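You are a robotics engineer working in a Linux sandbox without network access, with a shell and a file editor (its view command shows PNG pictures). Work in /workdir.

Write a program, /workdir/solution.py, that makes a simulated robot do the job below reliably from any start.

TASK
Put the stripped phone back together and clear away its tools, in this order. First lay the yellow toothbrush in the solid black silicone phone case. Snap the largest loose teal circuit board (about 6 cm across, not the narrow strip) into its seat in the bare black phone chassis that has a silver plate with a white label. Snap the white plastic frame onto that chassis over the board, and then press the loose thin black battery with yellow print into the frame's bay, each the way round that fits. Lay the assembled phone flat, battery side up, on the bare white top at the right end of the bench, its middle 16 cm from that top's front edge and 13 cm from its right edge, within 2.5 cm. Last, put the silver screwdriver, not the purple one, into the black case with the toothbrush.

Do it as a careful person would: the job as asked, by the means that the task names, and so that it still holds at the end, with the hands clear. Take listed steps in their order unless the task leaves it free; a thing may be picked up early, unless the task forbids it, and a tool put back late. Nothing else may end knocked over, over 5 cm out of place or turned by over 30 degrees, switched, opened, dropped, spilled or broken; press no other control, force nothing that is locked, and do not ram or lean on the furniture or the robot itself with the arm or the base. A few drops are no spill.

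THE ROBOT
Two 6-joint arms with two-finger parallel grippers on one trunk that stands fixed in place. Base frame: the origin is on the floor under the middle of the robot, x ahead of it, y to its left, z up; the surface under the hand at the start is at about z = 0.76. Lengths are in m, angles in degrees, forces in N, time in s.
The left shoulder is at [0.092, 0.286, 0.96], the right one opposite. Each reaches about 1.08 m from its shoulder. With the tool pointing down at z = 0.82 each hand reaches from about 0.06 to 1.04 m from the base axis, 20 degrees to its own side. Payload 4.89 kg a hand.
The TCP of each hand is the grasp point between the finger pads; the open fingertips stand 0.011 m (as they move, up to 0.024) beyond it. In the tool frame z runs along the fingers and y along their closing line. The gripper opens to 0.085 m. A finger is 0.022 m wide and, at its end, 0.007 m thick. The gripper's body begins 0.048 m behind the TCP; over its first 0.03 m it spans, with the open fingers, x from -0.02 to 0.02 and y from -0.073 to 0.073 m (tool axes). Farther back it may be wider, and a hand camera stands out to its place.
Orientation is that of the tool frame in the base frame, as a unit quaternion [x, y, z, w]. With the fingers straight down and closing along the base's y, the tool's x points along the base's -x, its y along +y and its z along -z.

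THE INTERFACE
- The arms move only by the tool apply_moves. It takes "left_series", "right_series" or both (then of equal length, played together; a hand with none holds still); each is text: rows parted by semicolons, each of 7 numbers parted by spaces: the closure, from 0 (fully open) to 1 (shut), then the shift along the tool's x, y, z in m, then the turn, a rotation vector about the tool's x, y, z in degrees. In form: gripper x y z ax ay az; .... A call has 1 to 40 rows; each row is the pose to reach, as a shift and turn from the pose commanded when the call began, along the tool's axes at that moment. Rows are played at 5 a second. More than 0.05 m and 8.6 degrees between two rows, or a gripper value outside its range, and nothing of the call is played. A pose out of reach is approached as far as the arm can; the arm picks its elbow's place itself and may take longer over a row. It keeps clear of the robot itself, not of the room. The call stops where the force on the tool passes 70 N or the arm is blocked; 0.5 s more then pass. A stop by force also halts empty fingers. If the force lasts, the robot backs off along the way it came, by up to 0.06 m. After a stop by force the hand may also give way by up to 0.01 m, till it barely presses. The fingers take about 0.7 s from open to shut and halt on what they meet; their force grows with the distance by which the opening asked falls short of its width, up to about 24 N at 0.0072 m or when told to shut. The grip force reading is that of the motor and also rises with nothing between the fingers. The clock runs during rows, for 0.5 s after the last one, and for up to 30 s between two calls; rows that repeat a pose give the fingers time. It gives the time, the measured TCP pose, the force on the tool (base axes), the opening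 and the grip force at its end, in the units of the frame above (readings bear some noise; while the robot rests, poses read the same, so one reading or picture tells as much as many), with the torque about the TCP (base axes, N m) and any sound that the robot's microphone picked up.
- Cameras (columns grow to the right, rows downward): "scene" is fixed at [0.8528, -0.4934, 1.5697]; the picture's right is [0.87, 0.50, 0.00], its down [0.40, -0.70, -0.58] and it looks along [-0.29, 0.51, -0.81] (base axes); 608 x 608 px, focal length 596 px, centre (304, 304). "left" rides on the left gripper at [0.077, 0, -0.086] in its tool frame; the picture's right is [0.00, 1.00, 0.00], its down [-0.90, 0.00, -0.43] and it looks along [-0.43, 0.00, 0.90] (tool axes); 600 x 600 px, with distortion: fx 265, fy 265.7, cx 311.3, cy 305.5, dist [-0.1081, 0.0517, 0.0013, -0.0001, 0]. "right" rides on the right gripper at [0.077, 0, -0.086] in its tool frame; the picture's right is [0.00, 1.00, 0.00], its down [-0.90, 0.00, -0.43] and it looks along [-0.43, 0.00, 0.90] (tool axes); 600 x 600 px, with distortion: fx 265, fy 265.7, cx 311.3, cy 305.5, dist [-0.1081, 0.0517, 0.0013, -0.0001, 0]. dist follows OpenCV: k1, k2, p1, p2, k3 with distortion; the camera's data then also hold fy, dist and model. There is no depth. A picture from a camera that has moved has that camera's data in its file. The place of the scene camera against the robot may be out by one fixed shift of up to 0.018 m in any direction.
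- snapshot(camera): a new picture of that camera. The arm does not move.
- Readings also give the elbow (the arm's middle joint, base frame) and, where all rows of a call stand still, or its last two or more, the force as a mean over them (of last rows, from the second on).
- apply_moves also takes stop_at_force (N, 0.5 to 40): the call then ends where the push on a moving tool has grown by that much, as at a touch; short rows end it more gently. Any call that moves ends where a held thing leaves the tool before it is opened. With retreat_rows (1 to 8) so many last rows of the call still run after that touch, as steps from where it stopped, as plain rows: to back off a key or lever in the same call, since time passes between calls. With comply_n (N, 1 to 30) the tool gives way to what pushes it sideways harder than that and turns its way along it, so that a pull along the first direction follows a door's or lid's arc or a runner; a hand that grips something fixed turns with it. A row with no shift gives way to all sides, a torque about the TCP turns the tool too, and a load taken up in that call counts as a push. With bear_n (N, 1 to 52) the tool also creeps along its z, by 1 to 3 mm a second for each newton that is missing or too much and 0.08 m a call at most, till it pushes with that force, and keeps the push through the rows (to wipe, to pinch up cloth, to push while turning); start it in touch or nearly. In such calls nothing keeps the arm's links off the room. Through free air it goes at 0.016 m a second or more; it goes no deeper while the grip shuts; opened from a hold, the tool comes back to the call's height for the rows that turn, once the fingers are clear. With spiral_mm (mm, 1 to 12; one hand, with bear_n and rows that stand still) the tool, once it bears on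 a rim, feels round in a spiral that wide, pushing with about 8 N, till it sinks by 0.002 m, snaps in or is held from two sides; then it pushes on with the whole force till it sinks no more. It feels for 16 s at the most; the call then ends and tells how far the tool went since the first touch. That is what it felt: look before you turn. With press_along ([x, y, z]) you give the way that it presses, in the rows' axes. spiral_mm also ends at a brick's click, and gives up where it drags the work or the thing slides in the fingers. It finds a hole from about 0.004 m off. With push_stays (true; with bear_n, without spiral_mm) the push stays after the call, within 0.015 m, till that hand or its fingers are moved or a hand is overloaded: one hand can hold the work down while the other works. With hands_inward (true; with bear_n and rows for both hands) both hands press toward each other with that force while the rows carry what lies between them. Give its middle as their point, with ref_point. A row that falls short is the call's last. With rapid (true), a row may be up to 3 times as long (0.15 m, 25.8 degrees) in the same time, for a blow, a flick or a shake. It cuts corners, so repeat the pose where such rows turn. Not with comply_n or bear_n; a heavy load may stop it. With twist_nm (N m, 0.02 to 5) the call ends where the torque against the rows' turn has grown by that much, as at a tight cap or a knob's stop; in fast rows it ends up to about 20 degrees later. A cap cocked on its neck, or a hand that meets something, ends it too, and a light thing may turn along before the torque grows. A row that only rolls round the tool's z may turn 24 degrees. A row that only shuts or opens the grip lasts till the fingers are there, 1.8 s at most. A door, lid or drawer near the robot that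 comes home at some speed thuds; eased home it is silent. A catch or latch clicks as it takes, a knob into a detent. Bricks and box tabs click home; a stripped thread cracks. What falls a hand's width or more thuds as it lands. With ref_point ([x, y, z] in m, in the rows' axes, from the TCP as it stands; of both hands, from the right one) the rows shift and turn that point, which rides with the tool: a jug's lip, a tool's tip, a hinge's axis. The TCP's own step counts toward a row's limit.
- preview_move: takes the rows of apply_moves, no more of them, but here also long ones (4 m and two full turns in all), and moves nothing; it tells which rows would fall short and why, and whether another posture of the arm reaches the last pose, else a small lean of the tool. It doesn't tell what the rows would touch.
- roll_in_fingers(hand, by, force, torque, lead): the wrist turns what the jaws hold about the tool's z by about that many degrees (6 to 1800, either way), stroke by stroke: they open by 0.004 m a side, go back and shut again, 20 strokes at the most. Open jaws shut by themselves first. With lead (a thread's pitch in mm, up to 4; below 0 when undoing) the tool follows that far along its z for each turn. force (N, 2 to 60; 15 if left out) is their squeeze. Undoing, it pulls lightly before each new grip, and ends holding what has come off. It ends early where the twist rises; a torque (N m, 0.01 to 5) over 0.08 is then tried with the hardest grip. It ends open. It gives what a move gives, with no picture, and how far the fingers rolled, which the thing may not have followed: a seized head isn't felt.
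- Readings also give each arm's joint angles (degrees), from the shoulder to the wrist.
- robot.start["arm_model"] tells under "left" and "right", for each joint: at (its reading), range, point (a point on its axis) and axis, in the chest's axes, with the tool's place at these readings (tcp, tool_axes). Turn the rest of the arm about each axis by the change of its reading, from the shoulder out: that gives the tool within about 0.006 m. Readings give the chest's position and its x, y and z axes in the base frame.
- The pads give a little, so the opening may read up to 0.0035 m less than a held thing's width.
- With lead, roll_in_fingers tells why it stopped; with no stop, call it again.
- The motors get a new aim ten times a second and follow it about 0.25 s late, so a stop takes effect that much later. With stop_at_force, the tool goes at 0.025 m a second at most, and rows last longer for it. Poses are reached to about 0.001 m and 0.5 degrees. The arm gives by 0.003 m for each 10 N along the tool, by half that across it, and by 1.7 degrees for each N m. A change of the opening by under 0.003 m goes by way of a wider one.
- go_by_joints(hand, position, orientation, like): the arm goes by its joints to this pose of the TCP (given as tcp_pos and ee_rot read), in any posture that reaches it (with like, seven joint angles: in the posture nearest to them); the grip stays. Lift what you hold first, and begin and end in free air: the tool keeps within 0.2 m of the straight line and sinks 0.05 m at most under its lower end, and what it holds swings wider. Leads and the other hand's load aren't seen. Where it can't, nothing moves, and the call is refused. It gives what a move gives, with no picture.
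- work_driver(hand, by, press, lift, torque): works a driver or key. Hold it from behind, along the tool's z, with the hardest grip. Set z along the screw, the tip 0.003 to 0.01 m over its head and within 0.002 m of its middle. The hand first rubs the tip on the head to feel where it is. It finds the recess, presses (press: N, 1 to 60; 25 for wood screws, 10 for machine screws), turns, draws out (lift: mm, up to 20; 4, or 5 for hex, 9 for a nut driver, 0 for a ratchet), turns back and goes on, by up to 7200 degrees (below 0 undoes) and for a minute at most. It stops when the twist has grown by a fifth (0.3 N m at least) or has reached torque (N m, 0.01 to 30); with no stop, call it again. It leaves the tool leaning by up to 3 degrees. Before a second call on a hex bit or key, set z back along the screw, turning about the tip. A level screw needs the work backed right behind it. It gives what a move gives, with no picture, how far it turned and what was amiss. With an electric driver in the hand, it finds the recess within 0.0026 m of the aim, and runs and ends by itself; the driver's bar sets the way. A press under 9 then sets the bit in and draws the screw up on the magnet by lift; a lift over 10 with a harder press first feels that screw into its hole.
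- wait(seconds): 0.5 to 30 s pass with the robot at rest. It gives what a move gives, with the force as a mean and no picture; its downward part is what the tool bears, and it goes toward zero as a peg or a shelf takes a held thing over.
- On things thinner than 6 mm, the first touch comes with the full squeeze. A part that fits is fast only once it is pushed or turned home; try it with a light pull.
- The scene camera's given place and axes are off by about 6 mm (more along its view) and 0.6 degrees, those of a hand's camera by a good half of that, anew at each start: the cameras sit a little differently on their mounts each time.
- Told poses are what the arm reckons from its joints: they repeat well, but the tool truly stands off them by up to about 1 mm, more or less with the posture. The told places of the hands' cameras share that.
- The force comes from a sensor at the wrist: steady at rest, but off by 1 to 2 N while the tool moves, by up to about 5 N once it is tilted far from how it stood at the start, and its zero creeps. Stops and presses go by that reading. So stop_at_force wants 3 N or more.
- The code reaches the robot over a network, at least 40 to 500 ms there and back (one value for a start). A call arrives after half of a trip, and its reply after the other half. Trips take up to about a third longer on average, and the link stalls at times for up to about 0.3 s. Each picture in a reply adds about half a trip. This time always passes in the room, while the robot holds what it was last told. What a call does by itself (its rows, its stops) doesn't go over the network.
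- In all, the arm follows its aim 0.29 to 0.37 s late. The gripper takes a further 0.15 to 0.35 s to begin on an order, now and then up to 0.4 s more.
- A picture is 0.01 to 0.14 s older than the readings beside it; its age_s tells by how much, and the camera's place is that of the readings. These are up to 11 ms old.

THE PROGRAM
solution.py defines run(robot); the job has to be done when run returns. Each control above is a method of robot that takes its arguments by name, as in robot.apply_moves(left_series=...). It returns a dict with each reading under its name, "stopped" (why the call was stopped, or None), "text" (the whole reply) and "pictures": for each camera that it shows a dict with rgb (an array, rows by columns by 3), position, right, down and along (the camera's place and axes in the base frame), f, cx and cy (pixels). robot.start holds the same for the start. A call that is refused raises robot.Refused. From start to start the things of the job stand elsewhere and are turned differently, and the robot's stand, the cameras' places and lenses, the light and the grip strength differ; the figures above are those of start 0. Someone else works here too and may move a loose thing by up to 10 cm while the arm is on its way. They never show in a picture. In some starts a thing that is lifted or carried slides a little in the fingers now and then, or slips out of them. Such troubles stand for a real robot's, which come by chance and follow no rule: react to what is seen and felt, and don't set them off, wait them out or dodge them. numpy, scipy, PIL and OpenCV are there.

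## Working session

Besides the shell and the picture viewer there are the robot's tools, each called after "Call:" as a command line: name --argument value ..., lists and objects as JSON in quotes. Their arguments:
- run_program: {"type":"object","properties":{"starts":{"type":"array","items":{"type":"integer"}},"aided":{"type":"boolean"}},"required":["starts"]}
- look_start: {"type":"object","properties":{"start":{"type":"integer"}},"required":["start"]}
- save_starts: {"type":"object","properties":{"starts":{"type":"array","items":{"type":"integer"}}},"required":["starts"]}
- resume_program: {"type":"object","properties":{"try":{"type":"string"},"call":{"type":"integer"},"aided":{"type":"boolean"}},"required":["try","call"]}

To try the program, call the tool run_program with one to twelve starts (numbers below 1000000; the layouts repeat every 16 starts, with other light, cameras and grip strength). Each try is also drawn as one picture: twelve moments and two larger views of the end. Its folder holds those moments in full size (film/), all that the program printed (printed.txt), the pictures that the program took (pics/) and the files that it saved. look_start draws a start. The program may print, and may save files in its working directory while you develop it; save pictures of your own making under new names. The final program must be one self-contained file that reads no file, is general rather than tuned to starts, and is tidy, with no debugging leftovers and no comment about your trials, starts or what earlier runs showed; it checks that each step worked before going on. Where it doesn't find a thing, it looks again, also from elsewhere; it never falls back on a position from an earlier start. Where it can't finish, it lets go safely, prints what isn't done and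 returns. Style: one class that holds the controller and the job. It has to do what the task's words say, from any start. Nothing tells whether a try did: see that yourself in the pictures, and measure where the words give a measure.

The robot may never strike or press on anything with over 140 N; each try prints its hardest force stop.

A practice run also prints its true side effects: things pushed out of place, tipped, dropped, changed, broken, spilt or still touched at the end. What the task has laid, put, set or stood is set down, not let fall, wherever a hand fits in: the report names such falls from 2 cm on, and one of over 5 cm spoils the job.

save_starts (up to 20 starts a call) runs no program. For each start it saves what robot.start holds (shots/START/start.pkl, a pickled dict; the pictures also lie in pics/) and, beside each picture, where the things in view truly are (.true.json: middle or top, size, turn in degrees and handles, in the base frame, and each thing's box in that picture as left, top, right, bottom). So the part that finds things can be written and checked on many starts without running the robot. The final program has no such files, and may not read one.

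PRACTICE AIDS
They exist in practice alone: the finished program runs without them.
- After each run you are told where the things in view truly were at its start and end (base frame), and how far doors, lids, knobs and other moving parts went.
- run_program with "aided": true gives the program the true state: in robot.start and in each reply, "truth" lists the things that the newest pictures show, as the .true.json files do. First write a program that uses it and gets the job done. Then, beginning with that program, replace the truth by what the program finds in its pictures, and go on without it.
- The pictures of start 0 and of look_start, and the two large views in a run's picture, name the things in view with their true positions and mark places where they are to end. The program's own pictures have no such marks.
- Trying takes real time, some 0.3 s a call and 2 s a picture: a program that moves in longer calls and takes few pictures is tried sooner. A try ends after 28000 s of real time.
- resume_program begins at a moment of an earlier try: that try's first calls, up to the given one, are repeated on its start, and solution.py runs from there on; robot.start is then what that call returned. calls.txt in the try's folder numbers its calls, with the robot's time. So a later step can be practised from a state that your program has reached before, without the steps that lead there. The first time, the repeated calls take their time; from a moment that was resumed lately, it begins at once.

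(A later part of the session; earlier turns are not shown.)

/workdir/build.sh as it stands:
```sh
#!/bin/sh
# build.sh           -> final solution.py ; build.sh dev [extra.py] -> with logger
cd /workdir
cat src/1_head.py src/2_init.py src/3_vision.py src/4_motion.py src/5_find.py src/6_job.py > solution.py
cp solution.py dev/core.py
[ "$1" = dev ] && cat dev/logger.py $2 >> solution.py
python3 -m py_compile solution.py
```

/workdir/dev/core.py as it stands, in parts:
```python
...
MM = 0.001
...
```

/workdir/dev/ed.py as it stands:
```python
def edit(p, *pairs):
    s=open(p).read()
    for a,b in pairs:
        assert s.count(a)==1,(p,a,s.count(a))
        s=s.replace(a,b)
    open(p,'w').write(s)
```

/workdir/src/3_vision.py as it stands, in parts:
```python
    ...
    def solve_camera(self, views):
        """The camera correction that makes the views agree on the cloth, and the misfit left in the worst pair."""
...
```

```bash
cd /workdir; python3 - <<'E'
import sys; sys.path.insert(0,'dev')
from ed import edit
import glob
p=glob.glob('src/5_find*')[0]
edit(p,
('''        results = []
        for shift in ((0, 0), (0, 0.06), (0.04, 0.03)):
''','''        for shift in ((0, 0), (0, 0.06), (0.04, 0.03)):
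'''),
('''            results.append(self.solve_camera(views))
            if results[-1][1] < 0.25 * MM:
                break
        self.correction[self.hand] = min(results, key=lambda result: result[1])[0]
        self.calibrated.add(self.hand)
''','''            correction, misfit = self.solve_camera(views)
            if misfit < 1.2 * MM:
                self.correction[self.hand] = correction
                self.calibrated.add(self.hand)
                return
        raise RuntimeError(f"the {self.hand} camera could not be calibrated")
'''))
E
./build.sh; cat src/1_head* src/2_init* src/4_motion*
```

```text
"""Reassemble the stripped phone and clear its tools away into the silicone case.

Every thing is described by the edges that a camera sees on it.  The hand cameras are
calibrated on the tablecloth, the things are found by these edges, and each part is lined up
with its seat in pictures that show both.  Heights are felt by touch.
"""
import math
from collections import namedtuple
from types import SimpleNamespace

import cv2
import numpy as np
from scipy import fft
from scipy.optimize import least_squares
from scipy.spatial.transform import Rotation

MM = 0.001
TABLE = 0.76
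OPEN = 0.085
DOWN = np.diag([-1.0, 1.0, -1.0, 1.0])
SHOULDERS = {"left": np.array([0.06, 0.42]), "right": np.array([0.06, -0.42])}
PARKING = {"left": (0.45, 0.45), "right": (0.42, -0.5)}
REACH = 0.91

# Heights of the TCP: over all that lies flat, for a look around, and over all that stands.
LOW, MIDDLE, HIGH = TABLE + 0.052, TABLE + 0.15, TABLE + 0.25

# Places on the bench, measured from the white top's front and right edges: for the phone (asked for within 0.025
# of (0.16, 0.13)), for passing a thing to the other hand, and for each hand's look around.
GOAL = (0.152, 0.133)
HAND_OVER = (0.075, 0.2)
STATIONS = {"right": ((0.04, 0.42), (0.26, 0.31)), "left": ((0.09, 0.59), (0.28, 0.59), (0.28, 0.42), (0.09, 0.42))}

# How the inside of an outline differs from its outside, as weights of log red, green and blue.
BRIGHT = (0.33, 0.34, 0.33)
DARK = (-0.33, -0.34, -0.33)
WHITE = (0.0, 0.2, 0.8)
CLEAR = (0.0, -0.2, -0.8)
BLACK = (-0.7, -0.3, 0.0)
TEAL = (-1.0, 0.5, 0.5)
YELLOW = (0.5, 0.5, -1.0)
ORANGE = (1.0, -1.0, 0.0)
PURPLE = (0.5, -1.0, 0.5)
STEEL = (-1.0, 0.0, 1.0)
SILVER = (0.0, -0.6, 1.2)
LIME = (-0.6, 1.6, -1.0)

# Outlines in mm, in each thing's own axes (y along it, z up from its underside):
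# (kind, numbers, height of the upper edge, height of the lower edge, contrast).
# A box is (left, bottom, right, top, corner radius); a ring is a polygon and a line an open one,
# both with the inside to their left; a rod is a list of (y, radius).
FLANK = np.array(((0.8, -61), (1.1, -36), (3.1, -25), (3.7, -24), (3.7, -5), (4.1, -3), (3.7, 2), (3.8, 30),
                  (4.5, 52), (5.3, 53), (5.3, 58), (3.0, 61), (0.0, 61)))
SHAPES = {
    "plate": [
        ("box", (-27.8, -49.9, 22.9, 6.9, 1.5), 3.0, 3.0, BRIGHT),
        ("box", (-16.4, -26.0, 14.7, -0.9, 2.0), 3.0, 3.0, BRIGHT),
        ("box", (-25.4, 0.1, -21.6, 3.9, 1.9), 3.0, 3.0, DARK),
        ("box", (16.3, -47.3, 20.0, -43.6, 1.8), 3.0, 3.0, DARK),
        ("box", (-25.2, -32.2, -23.7, -12.8, 0.6), 3.0, 3.0, DARK),
        ("box", (18.8, -26.1, 20.3, -6.8, 0.6), 3.0, 3.0, DARK),
    ],
    "tray": [
        ("box", (-32.0, -66.0, 32.0, 66.0, 8.0), 4.6, 0.3, BLACK),
    ],
    "board seat": [
        ("ring", ((1.7, 15.3), (5.7, 15.3), (5.7, 9.3), (9.1, 9.3), (9.2, 21.1), (11.2, 21.1), (11.2, 9.3),
                  (13.9, 9.3), (13.9, 21.1), (15.2, 21.1), (15.2, 10.4), (18.7, 10.4), (18.7, 8.8),
                  (26.3, 8.8), (26.3, 24.9), (3.7, 24.9), (1.7, 20.6)), 3.2, 3.2, BRIGHT),
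        ("box", (-12.9, 21.0, -4.1, 30.3, 2.0), 3.2, 3.2, BRIGHT),
        ("box", (-5.2, 43.1, 3.2, 49.2, 1.5), 3.0, 3.0, BRIGHT),
        ("box", (-22.6, 42.8, -18.4, 54.2, 1.5), 3.0, 3.0, BRIGHT),
    ],
    "board": [
        ("ring", ((-27.0, -13.6), (-13.0, -27.7), (-9.8, -27.7), (-9.5, -20.2), (-6.4, -20.2), (-6.4, -9.7),
                  (2.6, -9.5), (2.6, -2.5), (23.5, -2.5), (24.5, -15.0), (28.2, -15.0), (28.2, 14.1),
                  (19.1, 26.6), (-19.6, 26.6), (-28.2, 15.0)), 1.1, 0.2, TEAL),
        ("box", (-27.0, -6.4, 2.3, 19.1, 2.0), 2.2, 2.2, BRIGHT),
        ("box", (-22.9, -2.1, -1.7, 14.7, 0.5), 2.3, 2.3, DARK),
        ("box", (3.3, -0.9, 26.5, 18.8, 2.0), 2.2, 2.2, BRIGHT),
        ("box", (4.6, 0.6, 25.0, 17.1, 1.0), 2.3, 2.3, DARK),
    ],
    "frame": [
        ("box", (-34.1, -68.2, 34.1, 68.2, 9.5), 6.2, 0.9, WHITE),
        ("box", (-28.0, -50.4, 24.0, 7.6, 0.3), 6.4, 5.1, CLEAR),
        ("box", (-4.9, 10.3, 15.0, 24.2, 0.3), 6.3, 5.0, CLEAR),
        ("box", (-27.9, 33.8, -17.2, 46.5, 0.3), 6.5, 5.3, CLEAR),
        ("box", (-5.7, 41.7, 5.6, 52.8, 3.5), 7.5, 7.5, CLEAR),
    ],
    "cell": [
        ("box", (-24.2, -27.2, 24.2, 27.2, 1.0), 4.7, 0.3, BLACK),
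    ],
    "print": [
        ("box", (-12.4, -1.2, 12.0, 8.9, 0.2), 4.6, 4.6, YELLOW),
        ("box", (-24.2, -24.1, 24.2, -18.0, 0.2), 4.6, 4.6, YELLOW),
    ],
    "case": [
        ("box", (-41.0, -82.4, 41.0, 82.4, 11.0), 12.0, 3.0, DARK),
        ("box", (2.9, 53.7, 19.2, 70.1, 8.0), 2.7, 2.7, BRIGHT),
        ("box", (-10.3, 63.8, 2.2, 68.9, 2.5), 2.7, 2.7, BRIGHT),
        ("box", (23.4, 49.2, 28.7, 54.7, 2.6), 2.7, 2.7, BRIGHT),
    ],
    "handle": [
        ("rod", ((-90, 1.5), (-84, 4.2), (-72, 5.4), (-52, 5.9), (-12, 5.4), (8, 4.9), (18, 3.9)), 6.5, 6.5, YELLOW),
        ("line", ((4.0, 18.3), (-4.0, 18.3)), 12.0, 12.0, ORANGE),
    ],
    "head": [
        ("rod", ((18, 3.9), (28, 3.3), (43, 2.9), (53, 3.9), (62, 6.1), (72, 7.1), (80, 6.5), (86, 4.4), (89, 1.5)),
         12.0, 12.0, YELLOW),
    ],
    "handle on edge": [
        ("rod", ((-90, 1.2), (-84, 2.9), (-60, 3.8), (-10, 3.8), (18, 3.4), (36, 2.7)), 6.0, 6.0, YELLOW),
        ("line", ((3.0, 18.3), (-3.0, 18.3)), 8.0, 8.0, ORANGE),
    ],
    "cap": [
        ("line", ((3.5, 52.3), (-3.5, 52.3)), 8.0, 8.0, BRIGHT),
    ],
    "corner": [
        ("line", ((0, 200), (0, 0), (200, 0)), 0.0, -20.0, BRIGHT),
    ],
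}

# The screwdriver's two flanks, against the cloth, the white top or the black case.
for ground, contrast in (("cloth", STEEL), ("white", DARK), ("black", SILVER)):
    SHAPES["left on " + ground] = [("line", FLANK[::-1] * (-1, 1), 4.8, 4.8, contrast)]
    SHAPES["right on " + ground] = [("line", FLANK, 4.8, 4.8, contrast)]
GROUNDS = (("cloth", "cloth"), ("white", "white"), ("black", "black"), ("cloth", "black"), ("black", "cloth"))

# Where the pieces sit in the chassis once they are snapped in, in mm.
SEATS = {"board": (0.3, 36.2, 3.3), "frame": (0.1, -0.6, 1.7), "battery": (-2.2, -22.2, 3.0)}

# How a thing is recognised: the ways it may look (each a list of shapes), how far its edges may stray (mm),
# the share of them that must be found, the hand that usually serves it, and that hand's place for a close
# look (m beyond the thing's middle, height).
Thing = namedtuple("Thing", "looks tolerance least hand beyond height")
THINGS = {
    "toothbrush": Thing([["handle", "head"], ["handle"], ["handle on edge"]], 1.0, 0.45, "right", 0.04, TABLE + 0.085),
    "case": Thing([["case"]], 0.7, 0.5, "right", 0.04, TABLE + 0.085),
    "screwdriver": Thing([["cap", "left on " + left, "right on " + right] for left, right in GROUNDS], 0.8, 0.4,
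                         "right", 0.045, TABLE + 0.06),
    "board": Thing([["board"]], 0.45, 0.5, "left", 0.055, LOW),
    "frame": Thing([["frame"]], 0.45, 0.6, "left", 0.055, LOW),
    "battery": Thing([["cell", "print"]], 0.45, 0.5, "left", 0.055, LOW),
    "chassis": Thing([["tray", "plate", "board seat"]], 0.45, 0.55, "left", 0.055, LOW),
    "chassis with board": Thing([["tray", "plate", "board: board"]], 0.45, 0.55, "left", 0.055, LOW),
    "chassis with frame": Thing([["plate", "frame: frame"]], 0.45, 0.55, "left", 0.055, LOW),
    "phone": Thing([["frame: frame", "battery: print"]], 0.6, 0.5, "left", 0.015, TABLE + 0.075),
}

# Colours that the slim things must show along their axis: (from y, to y, weights, least, most).
PAINT = {
    "toothbrush": [(-6, 13, YELLOW, 0.6, 3.0), (-6, 13, ORANGE, 0.2, 0.7), (24, 66, LIME, 0.12, 1.0)],
    "screwdriver": [(2, 50, STEEL, -0.35, 0.25), (2, 50, PURPLE, -0.15, 0.2), (2, 50, BRIGHT, -1.15, -0.19)],
}

# How a thing is held, in mm: its size, the spot between the fingers, the hand's heading against the thing's
# (degrees), the opening before, the opening asked (which sets the squeeze), the opening that then reads, the
# fingertips' height over its underside, and how high it is carried: low, but so that an end still clears the
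# bench if it tips in the fingers.
Grip = namedtuple("Grip", "size spot turn before asked held clearance lift")
GRIPS = {
    "toothbrush": Grip((15, 180, 15), (0, 13), 90, 28, 0, 9.0, 1.0, 45),
    "screwdriver": Grip((11, 122, 11), (0, 5), 90, 20, 0, 8.4, 1.0, 45),
    "board": Grip((58, 57, 3), (0, 4), 90, 62, 55, 56.7, 0.0, 20),
    "frame": Grip((70, 138, 8), (0, 0), 90, 78, 64, 69.1, 3.0, 32),
    "battery": Grip((50, 56, 5), (0, 0), 90, 56, 45, 49.1, 3.0, 22),
    "phone": Grip((70, 138, 10), (0, -3), 90, 82, 60, 69.0, 4.0, 40),
}

# Grips by the ends, for a part whose sides the fingers cannot get at; on the frame, one goes in its window.
END_GRIPS = {
    "board": GRIPS["board"]._replace(spot=(-4, -0.5), turn=0, before=61, asked=52.5, held=54.3),
    "frame": GRIPS["frame"]._replace(spot=(-2, 38), turn=0, before=70, asked=56, held=60.6),
    "battery": GRIPS["battery"]._replace(turn=0, before=62, asked=51, held=55.0),
}

TOOLS = ("toothbrush", "screwdriver")

# The case's rim: its distances from the middle of the case, and a height just over it.
RIM = np.array((39, 80.4, 13.5)) * MM

# The solid parts of the frame, around the window through which the chassis is seen (left, bottom, right, top).
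FRAME_BARS = ((-35, -69, 35, -50), (-35, 7, 35, 69), (-35, -69, -28, 69), (24, -69, 35, 69))

# The assembly: what each part goes onto, what that makes, how high it is lined up over the table (mm), and
# spots on its top to press it home (mm, in its own axes).
Mount = namedtuple("Mount", "base result hover spots")
MOUNTS = {
    "board": Mount("chassis", "chassis with board", 9.5, ((-4, 4, 2.3), (14, 9, 2.3), (-16, 4, 2.3))),
    "frame": Mount("chassis with board", "chassis with frame", 9.5, ((-14, 20, 6.4), (0, -59, 6.4), (18, 40, 6.4))),
    "battery": Mount("chassis with frame", "phone", 12.5, ((0, 0, 5), (0, 12, 5), (0, -12, 5))),
}


class PhoneJob:
    """The controller of both hands and the job that they do."""

    def __init__(self, robot):
        self.robot, self.now = robot, robot.start
        self.aim = {hand: self.tool(hand) for hand in SHOULDERS}
        self.closure = dict.fromkeys(SHOULDERS, 0.0)
        self.correction = {hand: np.zeros(7) for hand in SHOULDERS}
        self.models = {name: [self.edge_model(look, thing.tolerance) for look in thing.looks]
                       for name, thing in THINGS.items()}
        self.hand = "left"
        self.calibrated = set()
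        self.cloth = self.corner = None
        self.surveys = {}
        self.known = {}
        self.homes = {}
        self.load = None
        self.free_half = -1
        self.snaps = 0

    # ---------------------------------------------------------------- moving and feeling

    def tool(self, hand=None):
        """The measured pose of a hand's TCP."""
        hand = hand or self.hand
        pose = np.eye(4)
        pose[:3, :3] = Rotation.from_quat(self.now[hand + "_ee_rot"]).as_matrix()
        pose[:3, 3] = self.now[hand + "_tcp_pos"]
        return pose

    def heading(self):
        """The yaw of the hand: 0 when it closes along the base's y with its camera toward the robot."""
        return self.yaw(self.aim[self.hand] @ DOWN)

    def opening(self):
        return self.now[self.hand + "_grip_width"]

    def tip_height(self):
        """How high the fingertips are over the table."""
        return self.tool()[2, 3] - self.finger_length(self.opening()) - TABLE

    @staticmethod
    def stretch(hand, place):
        """How far a place is from a hand's shoulder, seen from above."""
        return np.linalg.norm(np.asarray(place)[:2] - SHOULDERS[hand])

    def listen(self, reply):
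        """Count the snaps that a reply tells of."""
        self.snaps += any(line.startswith("heard") and "snap" in line for line in reply["text"].splitlines())
        return reply

    def play(self, shifts, turns=None, **options):
        """Play rows of shifts and turns, given in base axes from the commanded pose, and keep track of that pose."""
        hand, aim = self.hand, self.aim[self.hand]
        turns = np.zeros_like(shifts) if turns is None else turns
        rows = np.c_[np.full(len(shifts), self.closure[hand]), shifts @ aim[:3, :3], turns @ aim[:3, :3]]
        series = "; ".join(" ".join(f"{value:.5f}" for value in row) for row in rows)
        self.now = self.listen(self.robot.apply_moves(**{hand + "_series": series}, **options))
        aim = self.nudged(aim, np.r_[shifts[-1], np.radians(turns[-1])])
        gap = self.difference(aim, self.tool())
        astray = np.linalg.norm(gap[:3]) > 1.6 * MM or np.linalg.norm(gap[3:]) > 0.02
        pressing = self.now[hand + "_ft_force"][2] > 2.5 and gap[2] > MM
        if self.now["stopped"] or not pressing:
            aim = self.nudged(aim, gap if self.now["stopped"] or astray else gap / 4)
        self.aim[hand] = aim
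        return self.now["stopped"]

    def move(self, position, heading, pace=0.028, lean=(0, 0, 0), **options):
        """Go to a position along a straight line, pointing down, starting and ending gently; tells why it stopped."""
        for _ in range(6):
            start = self.aim[self.hand]
            shift, swing = np.asarray(position) - start[:3, 3], heading - self.heading()
            share = min(1.0, 140.0 / max(abs(swing), 1e-6), 36 * pace / max(np.linalg.norm(shift), 1e-6))
            end = self.nudged(self.pose(0, 0, 0, heading - swing * (1 - share)) @ DOWN, np.r_[0, 0, 0, lean])
            turn = np.degrees(self.difference(start, end)[3:])
            count = max(2, math.ceil(share * np.linalg.norm(shift) / pace), math.ceil(np.linalg.norm(turn) / 5.2))
            ease = (1 - np.cos(np.pi * np.minimum(np.arange(1, count + 2) / count, 1)))[:, None] / 2
            stopped = self.play(ease * share * shift, ease * turn, **options)
            if stopped or share == 1.0:
                return stopped
        return None

    def travel(self, place, height, heading=0.0):
        """Take the empty hand as near to a place as it reaches at this height, leaving the table straight up."""
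        if self.tool()[2, 3] < LOW - 5 * MM:
            self.rise(LOW - self.tool()[2, 3])
        shoulder = SHOULDERS[self.hand]
        offset = np.asarray(place)[:2] - shoulder
        reach = REACH - 0.8 * (height - TABLE) ** 2
        self.move(np.r_[shoulder + offset * min(1.0, reach / np.linalg.norm(offset)), height], heading)

    def set_opening(self, width):
        closure = float(np.clip(1 - width / OPEN, 0, 1))
        if closure != self.closure[self.hand]:
            self.closure[self.hand] = closure
            self.play(np.zeros((2, 3)))

    def rise(self, height, pace=0.008):
        """Move straight up (or down) by this much; tells why it stopped."""
        count = max(2, math.ceil(abs(height) / pace))
        return self.play(np.outer(np.minimum(np.arange(1, count + 2) / count, 1), (0, 0, height)))

    def touch_down(self, depth, force=3.0):
        """Sink slowly until something pushes back; tells why it stopped."""
        count = min(40, math.ceil(depth / (0.6 * MM)))
        return self.play(np.outer(np.arange(1, count + 1) / count, (0, 0, -depth)), stop_at_force=force)

    def park(self):
        """Take the hand up and out of the way."""
        if self.tool()[2, 3] < HIGH - 0.02:
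            self.travel(self.tool()[:2, 3], HIGH, self.heading())
        self.travel(PARKING[self.hand], HIGH)

    def use(self, hand):
        """Make this the working hand: the other one makes room, and a new one gets its camera calibrated."""
        if self.hand != hand:
            self.park()
            self.hand = hand
        if hand not in self.calibrated:
            self.calibrate()

    def look(self):
        """A new view from the hand's camera."""
        picture = self.listen(self.robot.snapshot(camera=self.hand))["pictures"][self.hand]
        return self.make_view(picture, self.tool(), self.opening(), self.correction[self.hand])

    def look_from(self, place, height, heading=0.0):
        self.travel(place, height, heading)
        self.set_opening(OPEN)
        return self.look()
```

```bash
cd /workdir; cat src/6_job*
```

```text
    # ---------------------------------------------------------------- gripping and carrying

    def carried(self):
        """The pose of the held thing."""
        return self.tool() @ self.load.hold

    def beyond_outline(self, shape, pose, points):
        """How far points lie outside the box that outlines a shape at this pose; below zero inside."""
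        _, _, right, top, radius = np.array(SHAPES[shape][0][1]) * MM
        over = np.abs(self.apply(np.linalg.inv(pose), points)[..., :2]) - (right - radius, top - radius)
        return np.linalg.norm(np.maximum(over, 0), axis=-1) + np.minimum(over.max(-1), 0) - radius

    def finger_places(self, grip, pose):
        """Points under the open fingertips of a grip by the sides."""
        across, along = np.meshgrid(np.outer((-1, 1), grip.before / 2 + np.array((0, 4, 8))), np.arange(-12, 13, 4))
        return self.apply(pose, (np.c_[across.ravel(), along.ravel()] + grip.spot) @ np.eye(2, 3) * MM)

    def choose_grip(self, name, pose, base, misses):
        """A part's grip: by the ends if the base is in the way of its sides, unless the part stands proud of it.

        After every two misses the other grip is taken.
        """
        cramped = self.beyond_outline("tray", base.pose, self.finger_places(GRIPS[name], pose)).min() < 3 * MM
        across, along = np.abs(pose[2, :2])
        proud = pose[2, 3] + GRIPS[name].size[2] * MM > TABLE + 0.01
        by_ends = cramped and not proud and along < max(across, 0.06)
        return (END_GRIPS if (by_ends + misses // 2) % 2 else GRIPS)[name]

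    def grip_heading(self, grip, start, end):
        """Of the two headings for a grip, the one that turns the wrist least on the way between two poses."""
        swing = self.wrap(self.yaw(end) - self.yaw(start))
        headings = [self.wrap(self.yaw(start) + grip.turn + turn) for turn in (0, 180)]
        return min(headings, key=lambda heading: max(abs(heading), abs(self.wrap(heading + swing))))

    def tool_grip(self, name, pose, case):
        """The pose and grip by which to take a tool near its balance point without pinching the case's rim.

        That is clear of the rim, or else where the tool lies on top of it; None if it lies close alongside.
        """
        usual = GRIPS[name]
        grips = [usual._replace(spot=(0, usual.spot[1] + shift)) for shift in sorted(range(-36, 25, 4), key=abs)]
        for grip in grips:
            beyond = self.beyond_outline("case", case.pose, self.finger_places(grip, pose))
            if beyond.min() > 1.5 * MM or beyond.max() < -6 * MM:
                return self.level(pose), grip
        for grip in grips:
            if -6 * MM < self.beyond_outline("case", case.pose, self.apply(pose, np.r_[grip.spot, 0] * MM)) < MM:
                return self.level(pose, TABLE + RIM[2]), grip
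        return None

    def pick(self, name, pose, grip, end=None):
        """Grip a thing, leaning with it if it is propped up, and lift it; tells whether that worked."""
        flat = self.tilt(pose) < 2 and pose[2, 3] < TABLE + 2 * MM
        pose = self.level(pose) if flat else pose.copy()
        spot, normal = self.apply(pose, np.r_[grip.spot, 0] * MM), pose[:3, 2]
        heading, snaps = self.grip_heading(grip, pose, pose if end is None else end), self.snaps
        self.travel(spot, LOW, heading)
        self.set_opening(grip.before * MM)
        above = spot + normal * self.finger_length(grip.before * MM) + (0, 0, 7 * MM)
        stopped = self.move(above, heading, pace=0.008, lean=np.cross((0, 0, 1), normal), stop_at_force=6.0)
        if not (stopped or self.touch_down(spot[2] - TABLE + 12 * MM)):
            return False
        short = self.tip_height() - (spot[2] - TABLE)
        if short > (grip.size[2] + 1) * MM:
            return False
        clearance = grip.clearance * MM - (short + MM if abs(short) > MM else 0)
        if clearance > 0.5 * MM:
            self.rise(clearance)
        self.set_opening(grip.asked * MM)
        if name in TOOLS:
            pose[2, 3] += max(short, 0)
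        if name not in self.homes or (flat and grip == GRIPS[name]):
            self.homes[name] = pose
        self.load = SimpleNamespace(name=name, grip=grip, hold=np.linalg.inv(self.tool()) @ pose, ends=None)
        if self.snaps > snaps or abs(self.opening() - grip.held * MM) > 4 * MM:
            self.release()
            return False
        if name == "toothbrush":
            self.load.ends = self.brush_ends(self.look())
        lift = max(grip.lift * MM + TABLE - pose[2, 3], 0.015)
        return self.check_load(self.rise(lift, pace=0.005)) is not None

    def is_empty(self):
        """Whether the fingers have closed further than the load would let them."""
        return self.opening() < (self.load.grip.held + self.load.grip.asked + 0.3) / 2 * MM

    def brush_ends(self, view):
        """How much of each end of the held toothbrush shows where it was when it was gripped."""
        model = self.models["toothbrush"][0]
        pixels = self.project(view, self.apply(self.carried(), np.c_[model.xy * (0.78, 0.95), model.upper]))
        shown = np.log(self.sample(view.rgb, pixels[None])[0] + 12.0) @ LIME > 0.17
        return np.array([shown[side * model.xy[:, 1] > 0.055].mean() for side in (-1, 1)])

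    def mask_thing(self, view, name, pose):
        """Mark what a thing hides in the view."""
        width, length, height = GRIPS[name].size
        solid = FRAME_BARS if name == "frame" else [(-width / 2, -length / 2, width / 2, length / 2)]
        for left, bottom, right, top in np.array(solid) * MM:
            self.mask_box(view, pose, (left, right), (bottom, top), (0, height * MM))
        return view

    def check_load(self, stopped):
        """After a move, see how the held thing sits; the view with that thing masked, or None if it is given up."""
        load = self.load
        if stopped or self.is_empty():
            self.abandon(stopped)
            return None
        view = self.look()
        if load.name == "toothbrush" and np.any(self.brush_ends(view) < load.ends - 0.35):
            print("The toothbrush has tipped in the fingers.")
            self.set_down()
            return None
        if load.name not in TOOLS:
            model = self.models[load.name][0]
            firm = self.fit(view, model, self.carried(), lift=0.5 * MM, lean=0.5)
            slid = self.fit(view, model, self.carried(), slack=8 * MM, lift=3 * MM, lean=5.0)
            fit = slid if slid.score > firm.score + 0.1 else firm
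            if fit.score < 0.85 * THINGS[load.name].least:
                self.abandon(None)
                return None
            load.hold = np.linalg.inv(self.tool()) @ fit.pose
        return self.mask_thing(view, load.name, self.carried())

    def tool_for(self, pose):
        """The position and heading of the upright hand that bring the held thing to a level pose."""
        hold = DOWN @ self.load.hold
        heading = self.wrap(self.yaw(pose) - self.yaw(hold))
        return pose[:3, 3] - self.apply(self.pose(0, 0, 0, heading), hold[:3, 3]), heading

    def lengthwise(self, heading):
        """The yaw of the held thing that lays it along a heading without turning the hand round."""
        return heading + math.copysign(90, self.yaw(DOWN @ self.load.hold))

    def carry(self, pose, height=None):
        """Take the held thing to a pose with its underside this many mm over the table; tells why it stopped."""
        height = self.load.grip.lift if height is None else height
        return self.move(*self.tool_for(self.level(pose, TABLE + height * MM)), pace=0.016)

    def trim(self, pose):
        """Make up for the arm's sticking, if the held thing is still measured off a pose; tells why it stopped."""
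        error = np.r_[(pose - self.carried())[:2, 3], 0]
        return self.play(np.outer((0.7, 0.7), error)) if np.linalg.norm(error) > 0.9 * MM else None

    def escort(self, pose):
        """Carry the held thing to a pose, the long toothbrush in hops; the last view, or None if it is given up."""
        start, view = self.carried(), None
        swing = self.tool_for(pose)[1] - self.heading()
        way = self.apart(start, pose) + 0.05 * abs(math.radians(swing))
        hops = math.ceil(way / 0.04) if self.load.name == "toothbrush" else 1
        for share in np.linspace(0, 1, max(hops, 1) + 1)[1:]:
            place = start[:3, 3] + share * (pose[:3, 3] - start[:3, 3])
            view = self.check_load(self.carry(self.pose(*place, self.yaw(pose) - (1 - share) * swing)))
            if view is None:
                break
        return view

    def release(self):
        """Open the fingers a little and draw them up."""
        self.known[self.load.name] = self.level(self.carried(), max(self.carried()[2, 3], TABLE))
        before, self.load = self.load.grip.before, None
        self.set_opening(max(before * MM, self.opening() + 4 * MM))
        self.rise(0.028)

    def set_down(self, rest=4 * MM):
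        """Lower the held thing until it rests, and let go.

        One that touches higher than it can rest has tipped in the fingers: a loose grip lets it swing level.
        """
        self.touch_down(self.carried()[2, 3] - TABLE + 8 * MM)
        if self.carried()[2, 3] > TABLE + rest and not self.is_empty():
            if self.load.grip.held - self.load.grip.asked > 3.5:
                self.set_opening(self.opening() - 0.7 * MM)
            self.touch_down(self.carried()[2, 3] - TABLE + 4 * MM)
        self.release()

    def abandon(self, stopped):
        """Give up a grip: note where a lost thing fell, or put back one that may still be held."""
        name = self.load.name
        gone = "left the tool" in (stopped or "") or self.is_empty()
        if not gone:
            stopped = self.carry(self.carried()) or self.carry(self.homes[name])
            gone = "left the tool" in (stopped or "") or self.is_empty()
        if gone:
            self.known[name], self.load = self.level(self.carried()), None
        else:
            self.set_down()
        print(f"The {name} was {'lost' if gone else 'put back'}.")

    def follow(self, name, fit, view):
        """Refit a thing in a view in which another one covers it partly; None if it is no longer to be seen."""
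        again, least = self.fit(view, fit.model, fit.pose), THINGS[name].least
        if again.score <= least:
            again = next((other for other in self.sightings(name, [view], fit.pose) if other.score > least), None)
        if again:
            self.known[name] = again.pose
        return again

    # ---------------------------------------------------------------- the assembly

    @staticmethod
    def seat(name, base):
        """The pose of a part in its seat."""
        seat = np.eye(4)
        seat[:3, 3] = np.array(SEATS[name]) * MM
        return base.pose @ seat

    def line_up(self, name, base):
        """Bring the held part just over its seat, or else give up the grip; the base's fit, or None if it is gone."""
        mount, grip = MOUNTS[name], self.load.grip
        height = grip.lift
        for _ in range(6):
            planned = self.tool_for(self.seat(name, base))
            view = self.check_load(self.carry(self.seat(name, base), height))
            if view is None:
                return base
            base = self.follow(mount.base, base, view)
            if base is None or self.tilt(self.carried()) > 3:
                break
            seat = self.seat(name, base)
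            position, heading = self.tool_for(seat)
            change = np.linalg.norm(position[:2] - planned[0][:2]) + abs(heading - planned[1]) * MM
            if height == mount.hover and change < 1.2 * MM:
                if (change > 0.4 * MM and self.carry(seat, height)) or self.trim(seat):
                    break
                return base
            if change > 8 * MM and height == mount.hover:
                self.rise((grip.lift - height) * MM)
            height = mount.hover if change < 8 * MM else grip.lift
        self.abandon(self.now["stopped"])
        return base

    def press_home(self, name, base):
        """Press with the closed fingertips on a part in its seat, spot after spot, until it snaps."""
        snaps, heading = self.snaps, self.fold(self.yaw(base.pose) + 90)
        for spot in MOUNTS[name].spots:
            place = self.apply(self.seat(name, base), np.array(spot) * MM)
            self.travel(place, LOW, heading)
            self.set_opening(0.0)
            above = place + (0, 0, self.finger_length(0.0) + 8 * MM)
            if self.move(above, heading, pace=0.008, stop_at_force=6.0) or self.touch_down(14 * MM):
                self.play(np.outer((0.3, 0.6, 1, 1, 1), (0, 0, -4 * MM)))
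            self.rise(0.024)
            if self.snaps > snaps:
                return

    def snap_in(self, name):
        """Put a part in its seat and press it home, until it has snapped and is seen to sit there."""
        mount, snaps, base, misses, pressed = MOUNTS[name], self.snaps, None, 0, False
        for _ in range(12):
            base = base or self.locate(mount.base, "left")
            part = self.locate(name, "left")
            if self.beyond_outline("tray", base.pose, part.pose[:3, 3]) < 0.04:
                base = self.follow(mount.base, base, self.mask_thing(part.view, name, part.pose)) or base
            if not pressed and self.apart(part.pose, self.seat(name, base)) < 2.5 * MM:
                self.press_home(name, base)
                pressed = True
            elif self.pick(name, part.pose, self.choose_grip(name, part.pose, base, misses), base.pose):
                base, misses = self.line_up(name, base), 0
                pressed = self.load is not None
                if pressed:
                    self.touch_down((mount.hover + 4) * MM)
                    self.release()
                    if self.snaps == snaps:
                        self.press_home(name, base)
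            else:
                misses += 1
            if self.snaps > snaps:
                self.known[mount.result] = self.known[mount.base]
                self.locate(mount.result, "left")
                return
        raise RuntimeError(f"the {name} did not snap in")

    # ---------------------------------------------------------------- laying things down

    def lies_in_case(self, name, pose, case):
        """Whether a tool is inside the rim; the toothbrush is longer than the case, so its handle may stick out."""
        ends = (-20, 87) if name == "toothbrush" else (-60, 60)
        return self.beyond_outline("case", case.pose, self.apply(pose, np.outer(ends, (0, MM, 0)))).max() < -5 * MM

    def place_in_case(self, name, case):
        """The pose for the held tool: along the case, each tool in its own half, the brush's head on the floor."""
        yaw = self.lengthwise(self.fold(self.yaw(case.pose) + 90))
        head = np.sign(math.cos(math.radians(yaw - self.yaw(case.pose))))
        spot = 13 * self.free_half, -21 * head if name == "toothbrush" else 0, 0
        return self.pose(*self.apply(case.pose, np.array(spot) * MM), yaw)

    def slide_case(self, case, pose):
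        """Draw the case a little away from a tool close alongside it, with a finger inside its far rim."""
        local = self.apply(np.linalg.inv(case.pose), pose[:3, 3])
        axis = np.argmax((np.abs(local) - RIM)[:2])
        away = -np.sign(local[axis]) * case.pose[:3, axis]
        place = case.pose[:3, 3] + RIM[axis] * away + (0, 0, self.finger_length(14 * MM) + 6 * MM)
        heading = self.fold(math.degrees(math.atan2(away[1], away[0])) + 90)
        self.travel(place, LOW, heading)
        self.set_opening(14 * MM)
        if not self.move(place, heading, pace=0.008, stop_at_force=6.0):
            self.move(place + 25 * MM * away, heading, pace=0.004, stop_at_force=8.0)
            self.move(place + 21 * MM * away, heading)
        self.rise(0.028)

    def hand_over(self):
        """Leave the held thing on the white top, where the other hand reaches it."""
        self.lay(self.pose(*self.bench(HAND_OVER), TABLE, self.lengthwise(0)))

    def lay(self, pose):
        """Take the held thing along the bare front of the bench to a pose and set it down."""
        start, end, front = self.carried()[:2, 3], pose[:2, 3], self.bench(HAND_OVER)[0]
        route = [(front, start[1]), (front, end[1]), end] if self.apart(self.carried(), pose) > 0.04 else [end]
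        for place in route:
            stop = self.pose(*place, TABLE, self.yaw(pose))
            if self.apart(self.carried(), stop) > 3 * MM and self.escort(stop) is None:
                return
        self.set_down()

    def lay_in_case(self, name, case):
        """Carry the held tool over the case, following the case if it has been moved, and set it down."""
        for _ in range(3):
            planned = self.place_in_case(name, case)
            view = self.escort(planned)
            if view is None:
                return
            case = self.follow("case", case, view)
            if case is None or self.apart(planned, self.place_in_case(name, case)) < 0.01:
                break
        if case is None or self.carry(self.place_in_case(name, case)):
            self.abandon(self.now["stopped"])
        else:
            self.set_down(rest=0.017)

    def stow(self, name):
        """Lay a tool in the case, until it is seen to lie there."""
        slid = False
        for _ in range(8):
            case = self.locate("case")
            hand = self.hand
            tool = self.locate(name, hand)
            if self.lies_in_case(name, tool.pose, case):
                self.free_half = -math.copysign(1, self.apply(np.linalg.inv(case.pose), tool.pose[:3, 3])[0])
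                return
            grasp = self.tool_grip(name, tool.pose, case)
            if grasp is None and not slid:
                self.slide_case(case, tool.pose)
                slid = True
            elif self.pick(name, *(grasp or (self.level(tool.pose, TABLE + RIM[2]), GRIPS[name]))):
                if self.hand == hand:
                    self.lay_in_case(name, case)
                else:
                    self.hand_over()
        raise RuntimeError(f"the {name} is not in the case")

    def deliver_phone(self, tolerance=7 * MM):
        """Lay the phone at its place on the white top, until it is seen to lie there."""
        goal = self.bench(GOAL)
        hand = self.hand_for(goal, "left")
        for _ in range(7):
            phone = self.locate("phone", hand)
            if np.linalg.norm(phone.pose[:2, 3] - goal) < tolerance and self.tilt(phone.pose) < 3:
                return
            if not self.pick("phone", phone.pose, GRIPS["phone"]):
                continue
            if self.hand == hand:
                self.lay(self.pose(*goal, TABLE, self.lengthwise(0)))
            else:
                self.hand_over()
        raise RuntimeError("the phone is not at its place")

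    # ---------------------------------------------------------------- the job

    def look_over(self):
        """Look again at what was laid down earlier, and set right what has not stayed in place."""
        self.stow("toothbrush")
        self.deliver_phone(tolerance=14 * MM)

    def do(self):
        """Work through the steps; if one cannot be finished, let go safely and tell what is left."""
        steps = [("find the bench", self.get_bearings),
                 ("lay the toothbrush in the case", lambda: self.stow("toothbrush")),
                 ("snap the board into the chassis", lambda: self.snap_in("board")),
                 ("snap the frame onto the chassis", lambda: self.snap_in("frame")),
                 ("press the battery into its bay", lambda: self.snap_in("battery")),
                 ("lay the phone on the white top", self.deliver_phone),
                 ("put the screwdriver in the case", lambda: self.stow("screwdriver")),
                 ("see that all has stayed in place", self.look_over)]
        try:
            while steps:
                steps[0][1]()
                print("Done:", steps.pop(0)[0])
        except (RuntimeError, self.robot.Refused) as trouble:
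            print(f"Stopped, because {trouble}. Not done: " + "; ".join(words for words, _ in steps))
            if self.load:
                self.set_down()
        self.park()


def run(robot):
    PhoneJob(robot).do()
```

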